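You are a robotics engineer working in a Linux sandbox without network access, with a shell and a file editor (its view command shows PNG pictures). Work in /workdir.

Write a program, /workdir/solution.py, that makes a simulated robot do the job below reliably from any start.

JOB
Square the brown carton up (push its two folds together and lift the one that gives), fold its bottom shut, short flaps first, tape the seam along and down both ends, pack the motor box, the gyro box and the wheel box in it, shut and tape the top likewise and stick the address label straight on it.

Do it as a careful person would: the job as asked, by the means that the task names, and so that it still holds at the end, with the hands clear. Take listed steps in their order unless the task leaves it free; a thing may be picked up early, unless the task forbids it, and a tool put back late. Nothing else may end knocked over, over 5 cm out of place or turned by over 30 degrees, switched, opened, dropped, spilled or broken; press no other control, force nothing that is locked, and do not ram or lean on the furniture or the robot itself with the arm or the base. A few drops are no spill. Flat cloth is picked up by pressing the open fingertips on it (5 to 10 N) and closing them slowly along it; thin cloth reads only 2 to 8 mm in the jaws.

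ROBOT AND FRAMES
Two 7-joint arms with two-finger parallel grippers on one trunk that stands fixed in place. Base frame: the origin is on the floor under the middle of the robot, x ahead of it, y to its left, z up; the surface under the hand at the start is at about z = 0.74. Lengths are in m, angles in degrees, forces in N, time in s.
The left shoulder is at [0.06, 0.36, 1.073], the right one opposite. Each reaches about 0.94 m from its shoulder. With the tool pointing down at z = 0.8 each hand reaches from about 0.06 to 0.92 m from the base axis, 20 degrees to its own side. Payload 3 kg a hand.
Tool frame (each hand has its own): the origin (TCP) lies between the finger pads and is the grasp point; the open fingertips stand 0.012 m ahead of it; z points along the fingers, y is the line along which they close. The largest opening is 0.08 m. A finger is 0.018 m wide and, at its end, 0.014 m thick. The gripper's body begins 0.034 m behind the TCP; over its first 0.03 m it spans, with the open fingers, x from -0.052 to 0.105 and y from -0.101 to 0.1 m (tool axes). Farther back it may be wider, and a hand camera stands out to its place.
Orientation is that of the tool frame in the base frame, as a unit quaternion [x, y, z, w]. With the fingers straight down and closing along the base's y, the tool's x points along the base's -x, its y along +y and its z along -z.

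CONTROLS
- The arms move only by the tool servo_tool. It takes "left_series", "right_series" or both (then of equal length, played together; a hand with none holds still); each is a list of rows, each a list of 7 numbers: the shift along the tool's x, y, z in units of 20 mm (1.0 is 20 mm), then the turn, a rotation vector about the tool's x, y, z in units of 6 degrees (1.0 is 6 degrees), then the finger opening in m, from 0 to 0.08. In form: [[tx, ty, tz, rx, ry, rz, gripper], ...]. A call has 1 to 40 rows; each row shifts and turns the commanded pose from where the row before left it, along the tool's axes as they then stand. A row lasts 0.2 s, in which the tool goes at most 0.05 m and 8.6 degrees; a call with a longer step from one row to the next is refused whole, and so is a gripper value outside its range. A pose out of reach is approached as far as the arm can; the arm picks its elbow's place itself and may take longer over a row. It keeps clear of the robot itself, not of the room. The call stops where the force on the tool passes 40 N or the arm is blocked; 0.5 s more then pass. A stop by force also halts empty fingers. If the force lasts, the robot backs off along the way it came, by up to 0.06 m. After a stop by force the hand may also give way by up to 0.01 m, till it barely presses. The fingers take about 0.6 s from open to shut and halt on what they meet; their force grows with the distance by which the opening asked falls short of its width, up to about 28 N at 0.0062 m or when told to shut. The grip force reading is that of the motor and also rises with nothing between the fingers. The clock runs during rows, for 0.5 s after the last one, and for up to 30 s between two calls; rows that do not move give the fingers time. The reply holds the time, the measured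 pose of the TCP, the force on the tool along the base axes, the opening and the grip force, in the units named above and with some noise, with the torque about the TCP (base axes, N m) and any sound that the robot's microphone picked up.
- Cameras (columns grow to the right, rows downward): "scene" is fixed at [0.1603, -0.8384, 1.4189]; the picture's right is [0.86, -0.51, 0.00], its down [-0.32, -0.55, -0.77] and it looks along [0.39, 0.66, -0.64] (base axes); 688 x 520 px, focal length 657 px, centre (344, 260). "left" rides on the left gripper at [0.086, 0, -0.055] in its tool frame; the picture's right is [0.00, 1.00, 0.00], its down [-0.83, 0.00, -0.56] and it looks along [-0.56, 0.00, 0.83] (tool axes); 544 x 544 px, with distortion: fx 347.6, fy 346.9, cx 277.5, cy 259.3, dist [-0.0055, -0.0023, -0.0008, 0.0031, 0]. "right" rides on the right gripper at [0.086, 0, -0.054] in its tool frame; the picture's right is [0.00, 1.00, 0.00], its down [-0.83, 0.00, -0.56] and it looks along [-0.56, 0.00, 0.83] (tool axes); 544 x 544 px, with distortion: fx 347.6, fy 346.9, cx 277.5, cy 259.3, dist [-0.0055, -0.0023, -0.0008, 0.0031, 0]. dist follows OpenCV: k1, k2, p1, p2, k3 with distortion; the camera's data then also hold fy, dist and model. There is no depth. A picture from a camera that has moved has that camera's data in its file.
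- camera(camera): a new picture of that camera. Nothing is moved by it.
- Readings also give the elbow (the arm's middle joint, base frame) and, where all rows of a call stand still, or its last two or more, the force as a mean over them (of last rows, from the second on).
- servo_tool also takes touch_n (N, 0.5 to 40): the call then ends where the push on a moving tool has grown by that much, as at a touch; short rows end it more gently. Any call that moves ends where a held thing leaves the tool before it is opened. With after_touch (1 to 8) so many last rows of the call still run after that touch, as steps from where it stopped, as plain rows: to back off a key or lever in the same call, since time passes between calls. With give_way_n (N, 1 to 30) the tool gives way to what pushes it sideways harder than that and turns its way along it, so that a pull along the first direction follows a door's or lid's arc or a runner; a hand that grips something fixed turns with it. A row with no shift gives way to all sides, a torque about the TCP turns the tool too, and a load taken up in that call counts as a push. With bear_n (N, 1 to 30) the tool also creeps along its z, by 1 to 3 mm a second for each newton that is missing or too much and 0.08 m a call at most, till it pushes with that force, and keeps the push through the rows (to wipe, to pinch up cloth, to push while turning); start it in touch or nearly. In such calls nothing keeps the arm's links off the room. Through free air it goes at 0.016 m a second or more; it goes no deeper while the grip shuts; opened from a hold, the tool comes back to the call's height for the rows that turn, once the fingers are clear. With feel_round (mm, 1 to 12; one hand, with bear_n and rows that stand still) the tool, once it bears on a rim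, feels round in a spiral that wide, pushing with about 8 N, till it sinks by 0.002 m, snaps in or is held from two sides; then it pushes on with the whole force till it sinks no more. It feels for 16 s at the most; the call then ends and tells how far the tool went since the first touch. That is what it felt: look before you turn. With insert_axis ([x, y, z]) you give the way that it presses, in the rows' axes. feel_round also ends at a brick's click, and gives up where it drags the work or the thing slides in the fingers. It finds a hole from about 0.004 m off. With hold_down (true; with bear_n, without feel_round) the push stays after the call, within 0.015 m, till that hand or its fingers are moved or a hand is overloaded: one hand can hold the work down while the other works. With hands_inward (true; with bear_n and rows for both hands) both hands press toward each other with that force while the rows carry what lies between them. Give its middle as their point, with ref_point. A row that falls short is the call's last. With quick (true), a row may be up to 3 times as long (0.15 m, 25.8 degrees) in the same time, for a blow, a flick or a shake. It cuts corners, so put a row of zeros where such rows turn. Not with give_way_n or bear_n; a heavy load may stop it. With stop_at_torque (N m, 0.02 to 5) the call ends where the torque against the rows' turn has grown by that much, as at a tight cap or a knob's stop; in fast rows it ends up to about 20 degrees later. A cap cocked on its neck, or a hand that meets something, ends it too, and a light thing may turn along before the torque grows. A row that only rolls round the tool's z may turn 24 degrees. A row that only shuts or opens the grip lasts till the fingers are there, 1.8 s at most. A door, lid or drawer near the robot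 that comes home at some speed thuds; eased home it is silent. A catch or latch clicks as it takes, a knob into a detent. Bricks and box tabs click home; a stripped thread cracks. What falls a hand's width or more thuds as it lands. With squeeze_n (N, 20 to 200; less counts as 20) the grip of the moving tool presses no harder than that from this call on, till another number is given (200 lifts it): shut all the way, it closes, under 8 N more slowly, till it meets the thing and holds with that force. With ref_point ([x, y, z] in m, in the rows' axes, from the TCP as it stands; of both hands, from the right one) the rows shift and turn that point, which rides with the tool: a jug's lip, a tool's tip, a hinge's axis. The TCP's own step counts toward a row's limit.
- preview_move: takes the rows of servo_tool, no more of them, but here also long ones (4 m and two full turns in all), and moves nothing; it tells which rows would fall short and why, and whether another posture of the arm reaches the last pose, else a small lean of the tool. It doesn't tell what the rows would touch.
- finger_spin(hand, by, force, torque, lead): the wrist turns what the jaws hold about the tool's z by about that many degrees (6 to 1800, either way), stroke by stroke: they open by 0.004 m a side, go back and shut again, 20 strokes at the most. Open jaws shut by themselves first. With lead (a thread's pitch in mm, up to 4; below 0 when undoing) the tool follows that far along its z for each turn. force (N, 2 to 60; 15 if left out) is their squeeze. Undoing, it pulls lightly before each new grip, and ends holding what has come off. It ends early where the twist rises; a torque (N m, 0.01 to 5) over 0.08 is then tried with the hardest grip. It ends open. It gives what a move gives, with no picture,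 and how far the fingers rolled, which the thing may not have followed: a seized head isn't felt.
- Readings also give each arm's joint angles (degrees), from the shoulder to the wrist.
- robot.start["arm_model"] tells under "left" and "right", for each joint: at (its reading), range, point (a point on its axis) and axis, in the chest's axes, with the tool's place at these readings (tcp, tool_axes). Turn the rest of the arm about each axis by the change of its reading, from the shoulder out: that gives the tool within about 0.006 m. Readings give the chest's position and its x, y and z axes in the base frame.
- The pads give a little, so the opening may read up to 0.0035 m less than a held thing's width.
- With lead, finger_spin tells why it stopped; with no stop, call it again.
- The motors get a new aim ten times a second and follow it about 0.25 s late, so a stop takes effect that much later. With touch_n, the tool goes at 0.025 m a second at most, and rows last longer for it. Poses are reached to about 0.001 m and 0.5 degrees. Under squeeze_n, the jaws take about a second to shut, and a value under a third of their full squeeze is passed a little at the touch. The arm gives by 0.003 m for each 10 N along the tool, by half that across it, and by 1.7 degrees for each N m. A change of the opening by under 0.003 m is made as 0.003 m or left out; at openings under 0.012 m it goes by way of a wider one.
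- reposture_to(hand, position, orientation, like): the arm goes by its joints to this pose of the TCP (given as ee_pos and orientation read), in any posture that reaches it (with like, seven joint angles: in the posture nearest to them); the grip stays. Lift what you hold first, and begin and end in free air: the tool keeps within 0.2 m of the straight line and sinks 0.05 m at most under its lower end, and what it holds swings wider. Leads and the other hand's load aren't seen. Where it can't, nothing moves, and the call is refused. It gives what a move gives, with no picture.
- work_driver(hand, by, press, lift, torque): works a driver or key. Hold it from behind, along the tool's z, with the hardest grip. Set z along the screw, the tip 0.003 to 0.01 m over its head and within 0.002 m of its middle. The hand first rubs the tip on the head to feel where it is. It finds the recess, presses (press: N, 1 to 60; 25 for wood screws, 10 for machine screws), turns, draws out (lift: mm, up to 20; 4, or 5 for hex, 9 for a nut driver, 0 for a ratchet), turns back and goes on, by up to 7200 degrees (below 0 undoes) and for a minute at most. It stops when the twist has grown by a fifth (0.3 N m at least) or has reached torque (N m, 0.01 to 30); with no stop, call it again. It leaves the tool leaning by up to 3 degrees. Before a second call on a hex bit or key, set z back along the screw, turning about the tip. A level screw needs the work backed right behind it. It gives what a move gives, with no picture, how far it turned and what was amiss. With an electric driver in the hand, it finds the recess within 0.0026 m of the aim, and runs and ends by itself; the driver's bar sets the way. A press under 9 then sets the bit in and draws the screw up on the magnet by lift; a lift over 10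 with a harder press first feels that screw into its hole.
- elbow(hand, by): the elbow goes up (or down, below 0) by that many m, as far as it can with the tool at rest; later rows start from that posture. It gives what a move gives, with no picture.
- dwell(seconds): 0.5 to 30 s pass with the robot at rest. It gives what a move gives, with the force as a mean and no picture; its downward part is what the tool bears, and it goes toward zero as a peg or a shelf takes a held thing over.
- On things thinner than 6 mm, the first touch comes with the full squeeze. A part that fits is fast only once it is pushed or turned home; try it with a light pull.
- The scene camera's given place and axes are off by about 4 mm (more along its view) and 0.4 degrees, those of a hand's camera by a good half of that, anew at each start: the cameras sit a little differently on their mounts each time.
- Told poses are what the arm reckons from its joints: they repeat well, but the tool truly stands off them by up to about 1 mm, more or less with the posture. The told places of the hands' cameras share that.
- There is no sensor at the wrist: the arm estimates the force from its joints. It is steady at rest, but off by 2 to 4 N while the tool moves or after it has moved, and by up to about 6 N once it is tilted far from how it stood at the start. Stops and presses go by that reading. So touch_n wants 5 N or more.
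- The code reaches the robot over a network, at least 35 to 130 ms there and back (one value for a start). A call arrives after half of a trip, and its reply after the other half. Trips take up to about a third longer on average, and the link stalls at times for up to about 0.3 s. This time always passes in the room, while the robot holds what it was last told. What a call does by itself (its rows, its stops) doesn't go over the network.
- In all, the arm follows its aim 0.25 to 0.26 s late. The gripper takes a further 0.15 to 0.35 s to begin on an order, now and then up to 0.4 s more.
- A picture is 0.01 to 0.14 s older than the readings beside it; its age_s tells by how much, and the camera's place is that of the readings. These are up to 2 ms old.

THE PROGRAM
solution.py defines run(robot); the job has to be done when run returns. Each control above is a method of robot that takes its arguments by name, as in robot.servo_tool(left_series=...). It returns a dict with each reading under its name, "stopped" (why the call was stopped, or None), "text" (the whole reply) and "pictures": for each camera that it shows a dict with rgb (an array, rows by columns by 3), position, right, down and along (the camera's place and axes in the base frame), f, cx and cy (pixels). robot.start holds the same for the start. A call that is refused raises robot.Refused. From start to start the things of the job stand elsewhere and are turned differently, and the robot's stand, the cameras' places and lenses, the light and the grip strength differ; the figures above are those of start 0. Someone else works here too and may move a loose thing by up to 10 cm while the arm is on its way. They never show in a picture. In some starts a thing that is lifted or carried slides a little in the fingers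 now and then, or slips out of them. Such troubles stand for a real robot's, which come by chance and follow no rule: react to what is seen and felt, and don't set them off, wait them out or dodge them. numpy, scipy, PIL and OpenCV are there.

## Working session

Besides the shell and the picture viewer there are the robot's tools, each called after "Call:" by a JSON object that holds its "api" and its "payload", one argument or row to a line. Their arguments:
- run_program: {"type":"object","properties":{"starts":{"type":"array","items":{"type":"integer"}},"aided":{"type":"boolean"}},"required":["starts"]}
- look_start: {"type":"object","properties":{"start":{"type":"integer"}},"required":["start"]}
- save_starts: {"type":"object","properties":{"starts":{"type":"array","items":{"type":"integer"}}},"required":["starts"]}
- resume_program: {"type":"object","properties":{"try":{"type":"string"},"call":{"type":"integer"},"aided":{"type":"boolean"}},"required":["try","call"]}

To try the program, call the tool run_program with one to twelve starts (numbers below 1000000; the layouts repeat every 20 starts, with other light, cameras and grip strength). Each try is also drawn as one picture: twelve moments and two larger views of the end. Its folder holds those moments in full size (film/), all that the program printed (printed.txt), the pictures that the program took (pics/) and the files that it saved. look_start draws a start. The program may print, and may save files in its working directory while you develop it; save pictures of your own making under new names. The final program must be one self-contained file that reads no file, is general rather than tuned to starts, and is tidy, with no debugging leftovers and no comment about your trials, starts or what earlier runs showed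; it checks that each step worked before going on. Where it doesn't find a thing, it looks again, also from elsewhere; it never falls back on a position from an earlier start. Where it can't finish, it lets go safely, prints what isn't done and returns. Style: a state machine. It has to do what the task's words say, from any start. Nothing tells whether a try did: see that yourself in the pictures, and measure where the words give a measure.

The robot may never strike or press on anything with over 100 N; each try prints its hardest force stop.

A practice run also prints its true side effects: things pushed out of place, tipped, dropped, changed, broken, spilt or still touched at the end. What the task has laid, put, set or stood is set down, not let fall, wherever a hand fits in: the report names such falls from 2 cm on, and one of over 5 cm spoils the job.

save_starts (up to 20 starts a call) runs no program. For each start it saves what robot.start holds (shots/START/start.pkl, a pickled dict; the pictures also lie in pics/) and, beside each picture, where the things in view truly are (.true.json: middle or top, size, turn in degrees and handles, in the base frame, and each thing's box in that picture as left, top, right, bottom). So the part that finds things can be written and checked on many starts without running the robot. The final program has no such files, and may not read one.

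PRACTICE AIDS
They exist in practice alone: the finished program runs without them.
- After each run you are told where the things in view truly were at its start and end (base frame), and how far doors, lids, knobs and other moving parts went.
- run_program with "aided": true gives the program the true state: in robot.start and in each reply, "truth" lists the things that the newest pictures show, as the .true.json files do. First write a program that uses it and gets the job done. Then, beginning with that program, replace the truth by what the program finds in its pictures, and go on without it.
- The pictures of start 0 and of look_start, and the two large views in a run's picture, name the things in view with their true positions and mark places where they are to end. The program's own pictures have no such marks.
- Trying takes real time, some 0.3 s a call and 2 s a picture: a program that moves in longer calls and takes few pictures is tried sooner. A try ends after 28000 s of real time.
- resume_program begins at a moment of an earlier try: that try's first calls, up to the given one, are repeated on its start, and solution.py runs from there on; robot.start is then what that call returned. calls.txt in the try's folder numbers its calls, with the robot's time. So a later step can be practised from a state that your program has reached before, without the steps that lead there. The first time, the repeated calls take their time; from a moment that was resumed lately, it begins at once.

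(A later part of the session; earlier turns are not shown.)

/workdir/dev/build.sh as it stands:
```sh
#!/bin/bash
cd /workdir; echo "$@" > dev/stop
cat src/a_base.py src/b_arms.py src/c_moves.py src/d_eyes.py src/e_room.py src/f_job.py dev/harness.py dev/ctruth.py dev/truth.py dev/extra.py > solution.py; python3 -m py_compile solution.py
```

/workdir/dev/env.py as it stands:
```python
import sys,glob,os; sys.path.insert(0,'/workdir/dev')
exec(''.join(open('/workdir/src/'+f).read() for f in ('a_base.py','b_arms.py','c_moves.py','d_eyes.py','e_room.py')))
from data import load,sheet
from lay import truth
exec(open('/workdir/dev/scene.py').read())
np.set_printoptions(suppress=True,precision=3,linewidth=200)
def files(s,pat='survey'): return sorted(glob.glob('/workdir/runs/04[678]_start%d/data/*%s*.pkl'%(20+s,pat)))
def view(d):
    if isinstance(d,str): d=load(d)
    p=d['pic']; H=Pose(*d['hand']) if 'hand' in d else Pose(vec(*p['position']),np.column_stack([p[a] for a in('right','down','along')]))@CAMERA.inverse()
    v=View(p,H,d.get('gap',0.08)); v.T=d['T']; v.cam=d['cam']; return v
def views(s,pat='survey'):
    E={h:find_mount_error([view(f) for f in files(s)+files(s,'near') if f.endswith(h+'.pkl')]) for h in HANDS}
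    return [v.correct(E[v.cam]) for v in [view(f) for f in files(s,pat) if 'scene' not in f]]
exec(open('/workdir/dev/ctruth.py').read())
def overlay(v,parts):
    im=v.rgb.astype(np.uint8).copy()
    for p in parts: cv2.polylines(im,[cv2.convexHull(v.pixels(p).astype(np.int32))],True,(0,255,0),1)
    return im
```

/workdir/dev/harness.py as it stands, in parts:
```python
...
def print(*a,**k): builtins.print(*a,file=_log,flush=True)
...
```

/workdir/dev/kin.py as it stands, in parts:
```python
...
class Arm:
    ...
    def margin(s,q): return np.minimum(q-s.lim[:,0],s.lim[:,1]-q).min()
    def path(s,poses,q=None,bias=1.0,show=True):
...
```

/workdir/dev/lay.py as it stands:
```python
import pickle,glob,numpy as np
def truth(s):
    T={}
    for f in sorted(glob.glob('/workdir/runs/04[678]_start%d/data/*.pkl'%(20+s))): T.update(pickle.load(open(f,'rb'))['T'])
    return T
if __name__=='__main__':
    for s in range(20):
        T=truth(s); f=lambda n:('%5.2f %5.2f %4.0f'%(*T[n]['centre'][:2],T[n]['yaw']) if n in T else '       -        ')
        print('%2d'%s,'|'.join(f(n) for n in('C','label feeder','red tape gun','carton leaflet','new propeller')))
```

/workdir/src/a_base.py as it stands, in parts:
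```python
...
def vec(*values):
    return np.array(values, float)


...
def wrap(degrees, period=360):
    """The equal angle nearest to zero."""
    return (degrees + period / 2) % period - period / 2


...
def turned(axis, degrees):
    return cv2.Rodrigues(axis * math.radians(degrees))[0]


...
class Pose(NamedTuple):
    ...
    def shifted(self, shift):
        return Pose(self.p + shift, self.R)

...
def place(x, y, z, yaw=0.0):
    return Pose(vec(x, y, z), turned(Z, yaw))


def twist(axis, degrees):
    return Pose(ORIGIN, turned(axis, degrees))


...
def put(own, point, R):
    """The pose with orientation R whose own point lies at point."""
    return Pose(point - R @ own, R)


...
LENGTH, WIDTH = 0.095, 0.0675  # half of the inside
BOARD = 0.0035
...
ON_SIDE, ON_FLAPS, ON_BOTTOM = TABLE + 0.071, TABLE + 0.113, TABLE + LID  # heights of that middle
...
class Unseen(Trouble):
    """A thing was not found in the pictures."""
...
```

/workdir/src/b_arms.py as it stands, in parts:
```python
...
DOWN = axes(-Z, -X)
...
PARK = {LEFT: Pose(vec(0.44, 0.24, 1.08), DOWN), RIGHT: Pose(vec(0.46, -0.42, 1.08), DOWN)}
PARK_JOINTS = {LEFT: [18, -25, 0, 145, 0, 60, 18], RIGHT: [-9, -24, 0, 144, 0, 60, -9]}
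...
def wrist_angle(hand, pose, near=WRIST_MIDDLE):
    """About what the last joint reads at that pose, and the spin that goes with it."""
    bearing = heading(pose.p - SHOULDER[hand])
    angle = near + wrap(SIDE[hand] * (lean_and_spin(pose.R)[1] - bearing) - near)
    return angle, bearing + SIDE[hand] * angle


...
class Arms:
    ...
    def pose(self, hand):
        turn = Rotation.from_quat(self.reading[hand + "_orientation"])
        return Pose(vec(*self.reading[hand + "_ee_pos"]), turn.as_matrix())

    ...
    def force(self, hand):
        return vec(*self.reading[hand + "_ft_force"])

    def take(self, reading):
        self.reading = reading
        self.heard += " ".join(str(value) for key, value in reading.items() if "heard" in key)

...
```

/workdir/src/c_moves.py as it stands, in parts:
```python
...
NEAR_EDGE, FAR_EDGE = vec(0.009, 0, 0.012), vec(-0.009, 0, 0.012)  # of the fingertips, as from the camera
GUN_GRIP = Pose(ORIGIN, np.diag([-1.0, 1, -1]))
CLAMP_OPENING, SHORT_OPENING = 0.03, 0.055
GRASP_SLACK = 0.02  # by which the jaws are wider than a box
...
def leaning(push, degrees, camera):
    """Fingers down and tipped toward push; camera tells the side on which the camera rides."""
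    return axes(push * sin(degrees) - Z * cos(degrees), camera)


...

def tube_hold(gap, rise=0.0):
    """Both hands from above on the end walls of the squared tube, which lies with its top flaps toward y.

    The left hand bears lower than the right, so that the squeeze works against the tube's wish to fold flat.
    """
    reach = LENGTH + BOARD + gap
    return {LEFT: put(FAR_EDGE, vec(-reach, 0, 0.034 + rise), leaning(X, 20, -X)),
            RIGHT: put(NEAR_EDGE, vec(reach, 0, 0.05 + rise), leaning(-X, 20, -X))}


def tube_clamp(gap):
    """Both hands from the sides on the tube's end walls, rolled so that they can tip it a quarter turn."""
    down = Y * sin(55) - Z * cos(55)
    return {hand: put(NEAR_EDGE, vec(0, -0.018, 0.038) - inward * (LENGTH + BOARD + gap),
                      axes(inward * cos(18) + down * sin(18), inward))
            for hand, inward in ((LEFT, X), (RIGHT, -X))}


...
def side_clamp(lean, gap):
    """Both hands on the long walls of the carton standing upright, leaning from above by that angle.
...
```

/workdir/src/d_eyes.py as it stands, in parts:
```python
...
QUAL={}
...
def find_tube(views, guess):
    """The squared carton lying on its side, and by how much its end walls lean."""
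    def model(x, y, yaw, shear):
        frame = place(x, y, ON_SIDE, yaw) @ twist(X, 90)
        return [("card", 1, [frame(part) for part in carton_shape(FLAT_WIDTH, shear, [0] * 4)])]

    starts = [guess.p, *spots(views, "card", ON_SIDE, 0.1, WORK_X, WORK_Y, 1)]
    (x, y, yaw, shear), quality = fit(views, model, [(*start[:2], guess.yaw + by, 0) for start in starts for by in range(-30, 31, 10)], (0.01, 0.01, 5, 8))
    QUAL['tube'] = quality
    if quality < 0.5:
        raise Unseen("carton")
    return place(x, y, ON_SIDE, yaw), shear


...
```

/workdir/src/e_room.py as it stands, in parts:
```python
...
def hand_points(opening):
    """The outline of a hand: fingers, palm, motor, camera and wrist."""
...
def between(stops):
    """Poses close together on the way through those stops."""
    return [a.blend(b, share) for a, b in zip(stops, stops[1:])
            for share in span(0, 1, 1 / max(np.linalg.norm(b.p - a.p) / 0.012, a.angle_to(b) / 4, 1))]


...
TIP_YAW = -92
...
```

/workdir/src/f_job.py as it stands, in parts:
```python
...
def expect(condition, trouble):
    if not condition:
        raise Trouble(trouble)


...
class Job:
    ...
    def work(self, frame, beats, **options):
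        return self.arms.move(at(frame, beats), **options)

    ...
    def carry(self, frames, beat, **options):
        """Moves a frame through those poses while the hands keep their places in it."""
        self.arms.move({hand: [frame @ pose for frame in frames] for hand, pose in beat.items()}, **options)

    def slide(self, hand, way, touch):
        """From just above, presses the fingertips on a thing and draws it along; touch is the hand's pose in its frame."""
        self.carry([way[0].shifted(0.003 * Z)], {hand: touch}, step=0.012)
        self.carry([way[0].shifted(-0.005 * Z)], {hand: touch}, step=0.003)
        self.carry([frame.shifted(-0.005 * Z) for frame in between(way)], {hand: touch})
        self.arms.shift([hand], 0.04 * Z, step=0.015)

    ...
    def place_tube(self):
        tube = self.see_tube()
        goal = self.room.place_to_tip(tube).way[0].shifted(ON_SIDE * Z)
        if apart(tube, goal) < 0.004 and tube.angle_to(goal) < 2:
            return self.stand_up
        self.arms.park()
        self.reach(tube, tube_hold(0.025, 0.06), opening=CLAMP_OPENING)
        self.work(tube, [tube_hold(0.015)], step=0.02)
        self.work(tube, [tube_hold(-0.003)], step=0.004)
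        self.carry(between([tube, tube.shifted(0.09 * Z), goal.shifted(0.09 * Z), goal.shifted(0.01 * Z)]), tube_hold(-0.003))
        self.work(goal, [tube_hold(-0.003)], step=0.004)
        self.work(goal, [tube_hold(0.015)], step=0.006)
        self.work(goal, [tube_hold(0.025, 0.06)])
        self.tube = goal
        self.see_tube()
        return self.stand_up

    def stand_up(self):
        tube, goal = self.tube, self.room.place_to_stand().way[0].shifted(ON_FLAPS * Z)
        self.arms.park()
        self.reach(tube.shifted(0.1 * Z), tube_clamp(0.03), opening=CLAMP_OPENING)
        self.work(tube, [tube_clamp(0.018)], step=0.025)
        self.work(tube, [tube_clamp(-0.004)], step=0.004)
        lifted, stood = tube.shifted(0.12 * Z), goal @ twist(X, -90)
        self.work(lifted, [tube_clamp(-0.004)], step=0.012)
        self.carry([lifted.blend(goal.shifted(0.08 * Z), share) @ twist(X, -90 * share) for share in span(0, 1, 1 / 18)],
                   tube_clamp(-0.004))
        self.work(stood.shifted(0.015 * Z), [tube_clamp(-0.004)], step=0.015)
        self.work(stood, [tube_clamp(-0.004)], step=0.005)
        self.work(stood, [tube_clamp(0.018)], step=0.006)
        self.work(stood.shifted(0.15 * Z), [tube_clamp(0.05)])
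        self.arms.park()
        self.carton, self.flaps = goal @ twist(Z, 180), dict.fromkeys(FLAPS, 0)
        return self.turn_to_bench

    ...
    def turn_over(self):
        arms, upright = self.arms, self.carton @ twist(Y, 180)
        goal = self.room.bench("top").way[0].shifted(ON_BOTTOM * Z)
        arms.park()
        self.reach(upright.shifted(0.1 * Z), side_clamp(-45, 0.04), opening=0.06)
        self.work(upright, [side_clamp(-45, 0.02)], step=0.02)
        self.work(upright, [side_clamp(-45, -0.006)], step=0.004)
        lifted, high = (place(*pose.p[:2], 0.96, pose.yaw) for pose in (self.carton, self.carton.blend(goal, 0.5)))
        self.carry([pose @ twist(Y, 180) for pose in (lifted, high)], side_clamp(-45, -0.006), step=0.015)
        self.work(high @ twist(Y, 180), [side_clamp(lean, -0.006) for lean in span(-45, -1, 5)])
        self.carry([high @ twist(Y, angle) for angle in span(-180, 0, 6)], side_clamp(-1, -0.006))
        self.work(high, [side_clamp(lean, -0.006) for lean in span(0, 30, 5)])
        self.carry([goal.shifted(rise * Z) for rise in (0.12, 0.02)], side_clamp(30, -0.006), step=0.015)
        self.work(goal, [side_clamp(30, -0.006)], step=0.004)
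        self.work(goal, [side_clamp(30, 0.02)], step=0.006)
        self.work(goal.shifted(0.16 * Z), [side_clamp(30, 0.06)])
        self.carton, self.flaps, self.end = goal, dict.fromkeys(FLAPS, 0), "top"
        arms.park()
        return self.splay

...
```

```bash
cd /workdir; for s in 20 21 22 23 24; do echo "--- $s"; grep -v "^   [0-9]* \(motor\|gyro\|wheel\|label\|tape\)" runs/055_start$s/log.txt | cut -c1-220 | head -40; done
```

```text
--- 20
== survey call 1 t=1
   7 carton at 0.455 -0.312 70 err   0.4  -0.5   0.5 q0.97
== make_room call 9 t=10
== make_room call 18 t=31
== place_flat call 21 t=37
   23 carton at 0.454 -0.312 70 err   0.0  -1.0  -0.1 q0.97
== place_flat call 29 t=50
   31 carton at 0.442 -0.275 100 err   0.2  -1.0  -0.1 q0.97
== square_up call 32 t=55
   STOP 38 stopped in row 14 (left hand): the force on the tool passed its limit at 40 N (the readings are from after the stop); the commanded pose is now the measured one
== place_tube call 50 t=119
   53 tube at 0.440 -0.242 -80 err  -0.2   2.0  -0.3 shear 0.9 (0.9) q0.96
   STOP 60 stopped in row 2 (left hand): the force on the tool passed its limit at 49 N (the readings are from after the stop); the commanded pose is now the measured one
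FAIL state=state()
               ~~~~~^^
  File "solution.py", line 1270, in place_tube
    self.work(goal, [tube_hold(-0.003)], step=0.004)
    ~~~~~~~~~^^^^^^^^^^^^^^^^^^^^^^^^^^^^^^^^^^^^^^^
  File "solution.py", line 1165, in work
    return self.arms.move(at(frame, beats), **options)
           ~~~~~~~~~~~~~~^^^^^^^^^^^^^^^^^^^^^^^^^^^^^
  File "solution.py", line 247, in move
    return self.play(paths, **options)
           ~~~~~~~~~^^^^^^^^^^^^^^^^^^
  File "solution.py", line 228, in play
    raise Trouble("a move was stopped: " + stopped.split(";")[0].split(" (the")[0])
<run_path>.Trouble: a move was stopped: stopped in row 2 (left hand): the force on the tool passed its limit at 49 N

  63 t=143  l[0.491 -0.166 0.891] F[-1 2 6] g30.0 j4=108| r[0.455 -0.381 0.888] F[-3 -3 5] g30.6 j4=154|  btf=5.8 lw=87.4 | C [0.424, -0.263, 0.743] yaw -81.0 tilt 1
      l [ 33  32  17 108  18  29 -66] elbow [0.24 0.21 1.3 ]
      r [-14  -4   7 154  37  36  60] elbow [ 0.12 -0.37  1.39]
end 63 142.8
--- 21
== survey call 1 t=1
   7 carton at 0.536 -0.269 -1 err  -3.4  -0.5  -0.2 q0.93
== make_room call 9 t=10
== make_room call 18 t=28
== make_room call 27 t=44
== place_flat call 30 t=51
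   32 carton at 0.537 -0.267 -1 err  -2.3   1.1   0.2 q0.99
== place_flat call 38 t=64
   40 carton at 0.470 -0.253 144 err  -4.6  -2.3  -0.3 q0.98
== square_up call 41 t=69
== place_tube call 56 t=114
   59 tube at 0.442 -0.234 -37 err  -0.7  -3.0   0.0 shear 0.3 (0.5) q0.97
   70 tube at 0.456 -0.249 -119 err  -0.7  -4.1 -84.2 shear -3.4 (3.3) q0.78
== stand_up call 71 t=149
   NOTE 75 ['right hand out of reach, approached as far as the arm can: row 14 (row 14: joint 4 at its end (1 is at the shoulder); short by 0.007 m and 7.0 degrees)']
FAIL )
    ~~~~~~~~~~^^^^^^^^^^^^^^^^^^^^^^^^^^^^^^^^^^^^^^^^^^^^^^^^^^^^^^^^^^^^^^^^
  File "solution.py", line 1168, in reach
    self.arms.travel({hand: frame @ pose for hand, pose in beat.items()}, **options)
    ~~~~~~~~~~~~~~~~^^^^^^^^^^^^^^^^^^^^^^^^^^^^^^^^^^^^^^^^^^^^^^^^^^^^^^^^^^^^^^^^
  File "solution.py", line 277, in travel
    self.move(ways, opening=opening, step=0.048, turn=8.4)
    ~~~~~~~~~^^^^^^^^^^^^^^^^^^^^^^^^^^^^^^^^^^^^^^^^^^^^^
  File "solution.py", line 247, in move
    return self.play(paths, **options)
           ~~~~~~~~~^^^^^^^^^^^^^^^^^^
  File "solution.py", line 231, in play
    raise Trouble("a pose was out of reach")
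<run_path>.Trouble: a pose was out of reach

  78 t=162  l[0.512 -0.118 1.040] F[0 -1 0] g30.0 j4=114| r[0.391 -0.377 1.048] F[1 0 -3] g30.0 j4=174|  bbf=12.7 btf=18.7 lw=86.7 | C [0.455, -0.244, 0.742] yaw -35.0 tilt 0
      l [ 30  20   2 114  94  70  -9] elbow [0.22 0.26 1.34]
      r [-57 -51  26 174  88  84 -15] elbow [-0.02 -0.17  1.33]
end 78 161.9
--- 22
== survey call 1 t=1
   7 carton at 0.552 -0.165 101 err   1.1   0.7   0.6 q0.94
== make_room call 9 t=10
== place_flat call 11 t=14
   13 carton at 0.551 -0.164 100 err   0.2  -0.2   0.3 q0.98
== place_flat call 19 t=28
   21 carton at 0.462 -0.152 80 err  -0.4  -0.8   0.1 q0.98
== square_up call 22 t=33
   STOP 30 stopped in row 4 (left hand): the force on the tool passed its limit at 40 N (the readings are from after the stop); the commanded pose is now the measured one
== place_tube call 38 t=80
   41 tube at 0.474 -0.110 -100 err  -2.4   0.3  -0.5 shear 2.9 (3.4) q0.95
   STOP 47 stopped in row 19 (right hand): the force on the tool passed its limit at 42 N (the readings are from after the stop); the commanded pose is now the measured one
FAIL ^^^^^^^^^^^^^^^^^^^^^^^^^^^^^^^^^^^^^^^^^^^^^^^^^^^^^^^^^^^^^^^^^^^^^^^^^^^^^^^^^^^^^^
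  File "solution.py", line 1172, in carry
    self.arms.move({hand: [frame @ pose for frame in frames] for hand, pose in beat.items()}, **options)
    ~~~~~~~~~~~~~~^^^^^^^^^^^^^^^^^^^^^^^^^^^^^^^^^^^^^^^^^^^^^^^^^^^^^^^^^^^^^^^^^^^^^^^^^^^^^^^^^^^^^^
  File "solution.py", line 247, in move
    return self.play(paths, **options)
           ~~~~~~~~~^^^^^^^^^^^^^^^^^^
  File "solution.py", line 228, in play
    raise Trouble("a move was stopped: " + stopped.split(";")[0].split(" (the")[0])
<run_path>.Trouble: a move was stopped: stopped in row 19 (right hand): the force on the tool passed its limit at 42 N

  50 t=104  l[0.464 -0.023 0.867] F[1 -0 1] g29.9 j4=133| r[0.480 -0.241 0.896] F[2 0 3] g29.8 j4=149|  lw=85.5 | C [0.446, -0.14, 0.742] yaw -88.0 tilt 0
      l [ 37  18   7 133  38  18 -77] elbow [0.19 0.25 1.35]
      r [ -8   0  21 149  37  33  67] elbow [ 0.14 -0.34  1.39]
end 50 104.3
--- 23
== survey call 1 t=1
   7 carton at 0.387 -0.261 69 err  -0.4  -0.9   0.0 q0.95
== make_room call 9 t=10
== make_room call 18 t=28
== place_flat call 20 t=34
   22 carton at 0.387 -0.260 69 err  -1.4  -0.8  -0.1 q0.97
== place_flat call 28 t=49
   30 carton at 0.462 -0.224 129 err  -1.9  -0.7  -0.7 q0.98
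== place_flat call 36 t=62
   38 carton at 0.482 -0.242 138 err  -1.0  -0.2  -0.5 q0.98
== square_up call 39 t=68
== place_tube call 54 t=114
   57 tube at 0.451 -0.209 -43 err  -1.9   1.0   0.2 shear 4.1 (4.4) q0.96
   STOP 64 stopped in row 2 (right hand): the force on the tool passed its limit at 48 N (the readings are from after the stop); the commanded pose is now the measured one
FAIL tate=state()
               ~~~~~^^
  File "solution.py", line 1270, in place_tube
    self.work(goal, [tube_hold(-0.003)], step=0.004)
    ~~~~~~~~~^^^^^^^^^^^^^^^^^^^^^^^^^^^^^^^^^^^^^^^
  File "solution.py", line 1165, in work
    return self.arms.move(at(frame, beats), **options)
           ~~~~~~~~~~~~~~^^^^^^^^^^^^^^^^^^^^^^^^^^^^^
  File "solution.py", line 247, in move
    return self.play(paths, **options)
           ~~~~~~~~~^^^^^^^^^^^^^^^^^^
  File "solution.py", line 228, in play
    raise Trouble("a move was stopped: " + stopped.split(";")[0].split(" (the")[0])
<run_path>.Trouble: a move was stopped: stopped in row 2 (right hand): the force on the tool passed its limit at 48 N

  67 t=140  l[0.484 -0.102 0.863] F[1 0 -1] g30.1 j4=120| r[0.481 -0.323 0.895] F[-0 -1 4] g30.4 j4=150|  lw=83.6 | C [0.426, -0.222, 0.742] yaw -94.0 tilt 0
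      l [ 15  31  31 120   1  20 -52] elbow [0.26 0.26 1.31]
      r [ -7  -2   8 150  35  36  64] elbow [ 0.13 -0.36  1.39]
end 67 139.7
--- 24
== survey call 1 t=1
   7 carton at 0.634 -0.223 3 err  -2.2  -1.0  -0.3 q0.84
== make_room call 9 t=10
== make_room call 18 t=29
== place_flat call 20 t=35
   22 carton at 0.631 -0.220 3 err  -4.7   1.3   0.2 q0.97
== place_flat call 28 t=49
   30 carton at 0.591 -0.148 146 err  -4.7  -2.1  -0.2 q0.98
== place_flat call 36 t=61
   38 carton at 0.594 -0.144 143 err  -4.2  -2.0   0.0 q0.98
== square_up call 39 t=66
== place_tube call 54 t=111
   57 tube at 0.567 -0.121 -37 err   1.4  -1.3  -0.2 shear 0.8 (1.2) q0.97
   STOP 62 stopped in row 29 (left hand): the force on the tool passed its limit at 50 N (the readings are from after the stop); the commanded pose is now the measured one
FAIL ^^^^^^^^^^^^^^^^^^^^^^^^^^^^^^^^^^^^^^^^^^^^^^^^^^^^^^^^^^^^^^^^^^^^^^^^^^^^^^^^^^^^^^^
  File "solution.py", line 1172, in carry
    self.arms.move({hand: [frame @ pose for frame in frames] for hand, pose in beat.items()}, **options)
    ~~~~~~~~~~~~~~^^^^^^^^^^^^^^^^^^^^^^^^^^^^^^^^^^^^^^^^^^^^^^^^^^^^^^^^^^^^^^^^^^^^^^^^^^^^^^^^^^^^^^
  File "solution.py", line 247, in move
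    return self.play(paths, **options)
           ~~~~~~~~~^^^^^^^^^^^^^^^^^^
  File "solution.py", line 228, in play
    raise Trouble("a move was stopped: " + stopped.split(";")[0].split(" (the")[0])
<run_path>.Trouble: a move was stopped: stopped in row 29 (left hand): the force on the tool passed its limit at 50 N

  65 t=134  l[0.569 -0.014 0.893] F[2 2 7] g30.0 j4=118| r[0.558 -0.230 0.890] F[4 -1 1] g30.2 j4=136|  bbf=5.1 btf=6.6 lw=86.2 | C [0.588, -0.109, 0.742] yaw -35.0 tilt 0
      l [ -8  32  43 118  -7  28 -58] elbow [0.29 0.34 1.31]
      r [  2  11   9 136  34  33  74] elbow [ 0.2  -0.34  1.37]
end 65 134.4
```

```bash
cd /workdir; python3 - <<'E'
import re
p='src/c_moves.py'; s=open(p).read()
a=s.index('def tube_hold'); b=s.index('def tube_clamp')
s=s[:a]+'''def tube_hold(gap, rise=0.0):
    """Both hands from above on the end walls of the squared tube, which lies with its top flaps toward y.

    They are rolled, so that the two fingertips of each bear at different heights and keep the walls upright.
    """
    reach, roll = LENGTH + BOARD + gap, turned(X, 22)
    return {LEFT: put(FAR_EDGE, vec(-reach, 0, 0.044 + rise), roll @ leaning(X, 22, -X)),
            RIGHT: put(NEAR_EDGE, vec(reach, 0, 0.044 + rise), roll @ leaning(-X, 22, -X))}


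'''+s[b:]
s=s.replace('CLAMP_OPENING, SHORT_OPENING = 0.03, 0.055','CLAMP_OPENING, HOLD_OPENING, SHORT_OPENING = 0.03, 0.042, 0.055')
open(p,'w').write(s)
p='src/b_arms.py'; s=open(p).read()
s=s.replace('''    def take(self, reading):''','''    def squeeze(self):
        """By how much a thing between the hands keeps them farther apart than they were told to be."""
        return np.linalg.norm(self.pose(LEFT).p - self.pose(RIGHT).p) - np.linalg.norm(self.aim[LEFT].p - self.aim[RIGHT].p)

    def take(self, reading):''')
open(p,'w').write(s)
p='src/f_job.py'; s=open(p).read()
a=s.index('        self.reach(tube, tube_hold(0.025'); b=s.index('        self.work(goal, [tube_hold(0.015)]')
s=s[:a]+'''        self.reach(tube, tube_hold(0.025, 0.06), opening=HOLD_OPENING)
        self.work(tube, [tube_hold(0.015)], step=0.02)
        self.work(tube, [tube_hold(-0.004)], step=0.004)
        self.clamped()
        self.carry(between([tube, tube.shifted(0.09 * Z), goal.shifted(0.09 * Z)]), tube_hold(-0.004))
        self.clamped()
        self.work(goal, [tube_hold(-0.004, 0.012)], step=0.012)
        self.work(goal, [tube_hold(-0.004)], step=0.004)
'''+s[b:]
s=s.replace('''    def slide(self''','''    def clamped(self):
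        print('   squeeze %.1f'%(1e3*self.arms.squeeze()),self.arms.force(LEFT),self.arms.force(RIGHT))
        expect(self.arms.squeeze() > 0.002, "the carton is not between the hands")

    def slide(self''')
s=s.replace('''        self.work(lifted, [tube_clamp(-0.004)], step=0.012)
''','''        self.work(lifted, [tube_clamp(-0.004)], step=0.012)
        self.clamped()
''')
s=s.replace('''        self.work(stood.shifted(0.015 * Z), [tube_clamp(-0.004)], step=0.015)
''','''        self.clamped()
        self.work(stood.shifted(0.015 * Z), [tube_clamp(-0.004)], step=0.015)
''')
s=s.replace('''        self.work(high @ twist(Y, 180), [side_clamp(lean''','''        self.clamped()
        self.work(high @ twist(Y, 180), [side_clamp(lean''')
s=s.replace('''        self.carry([goal.shifted(rise * Z) for rise in (0.12, 0.02)]''','''        self.clamped()
        self.carry([goal.shifted(rise * Z) for rise in (0.12, 0.02)]''')
open(p,'w').write(s)
p='src/d_eyes.py'; s=open(p).read()
s=s.replace("for start in starts for by in range(-30, 31, 10)], (0.01, 0.01, 5, 8))","for start in starts for by in range(-90, 90, 10)], (0.01, 0.01, 5, 8))")
s=s.replace('''    QUAL['tube'] = quality
    if quality < 0.5:
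        raise Unseen("carton")
    return place(x, y, ON_SIDE, yaw), shear''','''    QUAL['tube'] = quality
    if quality < 0.8:
        raise Unseen("carton")
    return place(x, y, ON_SIDE, TIP_YAW + wrap(yaw - TIP_YAW, 180)), shear''')
open(p,'w').write(s)
E
python3 - <<'E'
exec(open('/workdir/dev/env.py').read())
h=tube_hold(0)
for k,v in h.items(): print(k,v.p,v.R[:,2]); P=v(hand_points(0.042)); inside=(np.abs(P[:,0])<0.0985)&(np.abs(P[:,1])<0.1115); print(P[inside][:,2].min(), P[:,2].min())
E
dev/build.sh take_gun
```

```text
left [-0.111 -0.003  0.051] [ 0.375  0.347 -0.86 ]
0.08797098547001936 0.02426223730289619
right [ 0.111 -0.003  0.051] [-0.375  0.347 -0.86 ]
0.10053936223703169 0.02426223730289619
```

```bash
cd /workdir; cat dev/kin.py; cat dev/scene.py; ls tmp | head -80
```

```text
import pickle,numpy as np,math
from scipy.spatial.transform import Rotation as Rot
np.set_printoptions(suppress=True,precision=3,linewidth=200)
_M=pickle.load(open('/workdir/shots/0/start.pkl','rb'))['arm_model']
CH=np.array([0,0,1.073])
def V(*a): return np.array(a,float)
def unit(v): v=np.asarray(v,float); return v/np.linalg.norm(v)
def rod(a,t):
    K=np.array([[0,-a[2],a[1]],[a[2],0,-a[0]],[-a[1],a[0],0]]); return np.eye(3)+math.sin(t)*K+(1-math.cos(t))*K@K
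def rot(a,d): return rod(unit(a),math.radians(d))
def frame(z, x=None, y=None):
    z=unit(z)
    if x is not None:
        x=np.asarray(x,float); x=unit(x-z*(x@z)); y=np.cross(z,x)
    else:
        y=np.asarray(y,float); y=unit(y-z*(y@z)); x=np.cross(y,z)
    return np.column_stack([x,y,z])
X,Y,Z=np.eye(3); DOWN=frame(-Z,x=-X)
class Arm:
    def __init__(s,h):
        m=_M[h]; s.at=np.array(m['at']); s.lim=np.array(m['range']); s.P=np.array(m['point'])+CH; s.A=np.array([unit(a) for a in m['axis']])
        s.tcp=np.array(m['tcp'])+CH; s.R=Rot.from_matrix(np.array(m['tool_axes']).T).as_matrix(); s.h=h
        s.home=V(10,0,0,130,0,55,10)
    def fk(s,q):
        R=np.eye(3); t=np.zeros(3); P=[];A=[]
        for i in range(7):
            P.append(R@s.P[i]+t); A.append(R@s.A[i])
            r=rod(s.A[i],math.radians(q[i]-s.at[i])); t=R@(s.P[i]-r@s.P[i])+t; R=R@r
        return R@s.tcp+t,R@s.R,np.array(P),np.array(A)
    def ik(s,p,R,q,n=60,bias=0.0):
        q=np.array(q,float)
        for it in range(n):
            pp,RR,P,A=s.fk(q); e=np.r_[p-pp,0.2*Rot.from_matrix(R@RR.T).as_rotvec()]
            if np.linalg.norm(e)<2e-4 and (bias==0 or it>25): return q,True
            J=np.vstack([np.cross(A,pp-P).T,0.2*A.T]); Ji=J.T@np.linalg.inv(J@J.T+1e-4*np.eye(6))
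            dq=np.degrees(Ji@e)
            if bias:
                mid=s.lim.mean(1); half=(s.lim[:,1]-s.lim[:,0])/2; u=(q-mid)/half
                dq+=(np.eye(7)-Ji@J)@(-bias*(u**5*60+ (q-s.home)/half*np.array([1,.3,2,.3,.3,.3,0])*3)) *(it<22)
            dq*=min(1,15/max(1e-9,abs(dq).max())); q=np.clip(q+dq,s.lim[:,0]+1,s.lim[:,1]-1)
        return q,np.linalg.norm(e)<1e-3
    def margin(s,q): return np.minimum(q-s.lim[:,0],s.lim[:,1]-q).min()
    def path(s,poses,q=None,bias=1.0,show=True):
        q=s.home if q is None else q; out=[]; p0,R0=s.fk(q)[:2]
        for p,R in poses:
            w=Rot.from_matrix(R0.T@R).as_rotvec(); n=int(max(np.linalg.norm(p-p0)/0.04,np.degrees(np.linalg.norm(w))/10))+1; good=True
            for k in range(1,n+1):
                q,ok=s.ik(p0+(p-p0)*k/n,R0@Rot.from_rotvec(w*k/n).as_matrix(),q,bias=bias); good&=ok
            p0,R0=p,R; out.append((q,ok))
            if show:
                P=s.fk(q)[2]; print(s.h[0],'ok ' if good else ('end' if ok else 'BAD'),np.round(q).astype(int),'m%3d'%s.margin(q),'elb',P[3].round(2),'wr',P[4].round(2))
        return out
    def capsules(s,q):
        p,R,P,A=s.fk(q)
        return [(P[0],P[2],0.065),(P[2],P[3],0.065),(P[3],P[4],0.065),(P[4],P[6]-R[:,2]*0.107,0.06),(P[6]-R[:,2]*0.14,P[6]-R[:,2]*0.03,0.05)]
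L=Arm('left'); Rr=Arm('right')
import sys; sys.path.insert(0,'/workdir/dev')
from lay import truth
LEAF={0:0.69,2:0.82,4:0.88,5:0.82,6:0.777}
def scene(s):
    T=truth(s); d={}
    C=T['C']; d['flat']=place(*C['centre'][:2],TABLE,C['yaw'])@place(0.066,0,0)
    G=T['red tape gun']; d['gun']=place(*G['centre'][:2],GUN_HEIGHT,G['yaw'])@place(-0.0523,-0.0173,0)
    d['boxes']={n:place(*T[n]['centre'],T[n]['yaw']) for n in BOXES}
    L=T['address label']; d['label']=place(*L['centre'][:2],0.815,L['yaw']+90)
    P=T.get('new propeller'); d['front']=P['centre'][0]-0.2 if P else 0.40; d['left']=P['centre'][1]+0.815 if P else 0.2
    d['leaf']=T['carton leaflet']['centre'][0]-0.0965 if 'carton leaflet' in T else LEAF[s]
    return d
c1.py
f1.py
f2.py
f3.py
f_job_keep.py
g0.png
g1.png
g2.png
g3.png
h.py
k1.py
k10.py
k2.py
k3.pkl
k3.py
k4.py
k5.py
k6.py
k7.py
k8.py
k9.py
m.png
m1.py
m2.png
m2.py
m3.py
map.py
p1.py
p2.py
t1.py
v1.py
v2.py
v3.py
```

```bash
cd /workdir; cat > tmp/k11.py <<'E'
import sys; sys.path.insert(0,'/workdir/dev')
import kin
exec(''.join(open('/workdir/src/'+f).read() for f in ('a_base.py','b_arms.py','c_moves.py')))
def hold(r):
    reach, roll = LENGTH + BOARD, turned(X, r)
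    return {LEFT: put(FAR_EDGE, vec(-reach, 0, 0.044), roll @ leaning(X, 22, -X)),RIGHT: put(NEAR_EDGE, vec(reach, 0, 0.044), roll @ leaning(-X, 22, -X))}
for x,y,yaw in [(0.42,-0.24,-37),(0.42,-0.28,-80),(0.42,-0.28,-120),(0.44,-0.07,-104),(0.44,-0.1,-122),(0.58,-0.1,-37),(0.6,-0.3,-37),(0.6,-0.3,-120),(0.6,-0.1,-120),(0.5,-0.2,-92)]:
  for r in (22,-22):
    s='%s %3d '%((x,y,yaw),r)
    for h,A in((LEFT,kin.L),(RIGHT,kin.Rr)):
        P=place(x,y,ON_SIDE+0.09,yaw)@hold(r)[h]
        st=PARK[h]; sp=wrist_angle(h,P)[1]
        way=[(P.p+0.1*Z,turned(Z,sp*k/4)@DOWN) for k in range(1,5)]+[(P.p,P.R)]
        q,ok=A.path(way,q=np.array(PARK_JOINTS[h],float),show=False)[-1]
        s+=' %s %s m%3d |'%(ok,np.round(q).astype(int),A.margin(q))
    print(s)
E
OMP_NUM_THREADS=1 python3 tmp/k11.py
```

```text
(0.42, -0.24, -37)  22  True [ 62  15   7 119 -46  47  61] m 54 | True [  2  -2  -4 140  37  55   5] m 33 |
(0.42, -0.24, -37) -22  True [ 46  12  20 134  36   7  -3] m 39 | True [ 11  11  -4 120   1  79  47] m 53 |
(0.42, -0.28, -80)  22  True [ 43  16  12 125 -51  15  17] m 48 | True [-30 -21  19 161  58  43  18] m 12 |
(0.42, -0.28, -80) -22  True [ 35  20  18 115  36  41 -51] m 59 | True [-29  -2  18 138  14  73  66] m 36 |
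(0.42, -0.28, -120)  22  True [ 34  24  20 116  22  15 -94] m 47 | False [-30 -61  47 173  83  43  59] m  1 |
(0.42, -0.28, -120) -22  True [ 36  41  13  77  19  77 -75] m 57 | True [-78 -43  61 157  56  86  66] m 17 |
(0.44, -0.07, -104)  22  True [  33    0   10  145   61   10 -123] m 28 | True [-13 -27  55 164  88  15  61] m 10 |
(0.44, -0.07, -104) -22  True [ 23  12   7 121  29  65 -86] m 52 | True [  98  -78  -85  148  -53   65 -194] m 14 |
(0.44, -0.1, -122)  22  True [  26    8   14  134   52   22 -133] m 40 | True [  56  -32  -42  170  -86   19 -150] m  3 |
(0.44, -0.1, -122) -22  True [ 24  24   9 103  19  75 -93] m 71 | True [  84  -73  -83  160  -55   53 -180] m 13 |
(0.58, -0.1, -37)  22  True [ 40  10   5 129 -52  31  47] m 45 | True [ 11  24  -1 106  38  57  20] m 67 |
(0.58, -0.1, -37) -22  True [ 30  10  12 132  50  21 -36] m 42 | True [ 28  46 -18  66  16 100  51] m 52 |
(0.6, -0.3, -37)  22  True [ 58  36  -1  88 -38  47  40] m 62 | True [ -5  27  -3 100  33  68   7] m 72 |
(0.6, -0.3, -37) -22  True [ 38  33  16 101  18  22   1] m 54 | True [  9  43 -13  71   5  98  38] m 55 |
(0.6, -0.3, -120)  22  True [ 32  46  13  77  16  34 -97] m 52 | True [-51  -7  53 150  72  13  51] m 24 |
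(0.6, -0.3, -120) -22  False [ 31  73  26  23   0  97 -72] m 16 | True [-117  -54   90  123   70  100   68] m 44 |
(0.6, -0.1, -120)  22  True [  13   27   18  108   31   30 -122] m 62 | True [-65 -38  92 144  90  27  72] m 30 |
(0.6, -0.1, -120) -22  True [ 22  53   7  54  15  96 -90] m 45 | True [ 107  -75  -90  130  -54   61 -188] m 20 |
(0.5, -0.2, -92)  22  True [ 33  16  12 130  -5   4 -48] m 36 | True [-25 -14  32 156  70  27  34] m 18 |
(0.5, -0.2, -92) -22  True [ 27  25  13 104  30  59 -67] m 69 | True [-102  -50   89  127   59   98   54] m 46 |
```

```bash
cd /workdir; python3 - <<'E'
p='src/c_moves.py'; s=open(p).read()
s=s.replace('''    reach, roll = LENGTH + BOARD + gap, turned(X, 22)
    return {LEFT: put(FAR_EDGE, vec(-reach, 0, 0.044 + rise), roll @ leaning(X, 22, -X)),
            RIGHT: put(NEAR_EDGE, vec(reach, 0, 0.044 + rise), roll @ leaning(-X, 22, -X))}''','''    reach = LENGTH + BOARD + gap
    return {LEFT: put(FAR_EDGE, vec(-reach, 0, 0.044 + rise), turned(X, 20) @ leaning(X, 22, -X)),
            RIGHT: put(NEAR_EDGE, vec(reach, 0, 0.044 + rise), turned(X, -20) @ leaning(-X, 22, -X))}''')
open(p,'w').write(s)
E
dev/build.sh turn_over
```

```text
(no output)
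```

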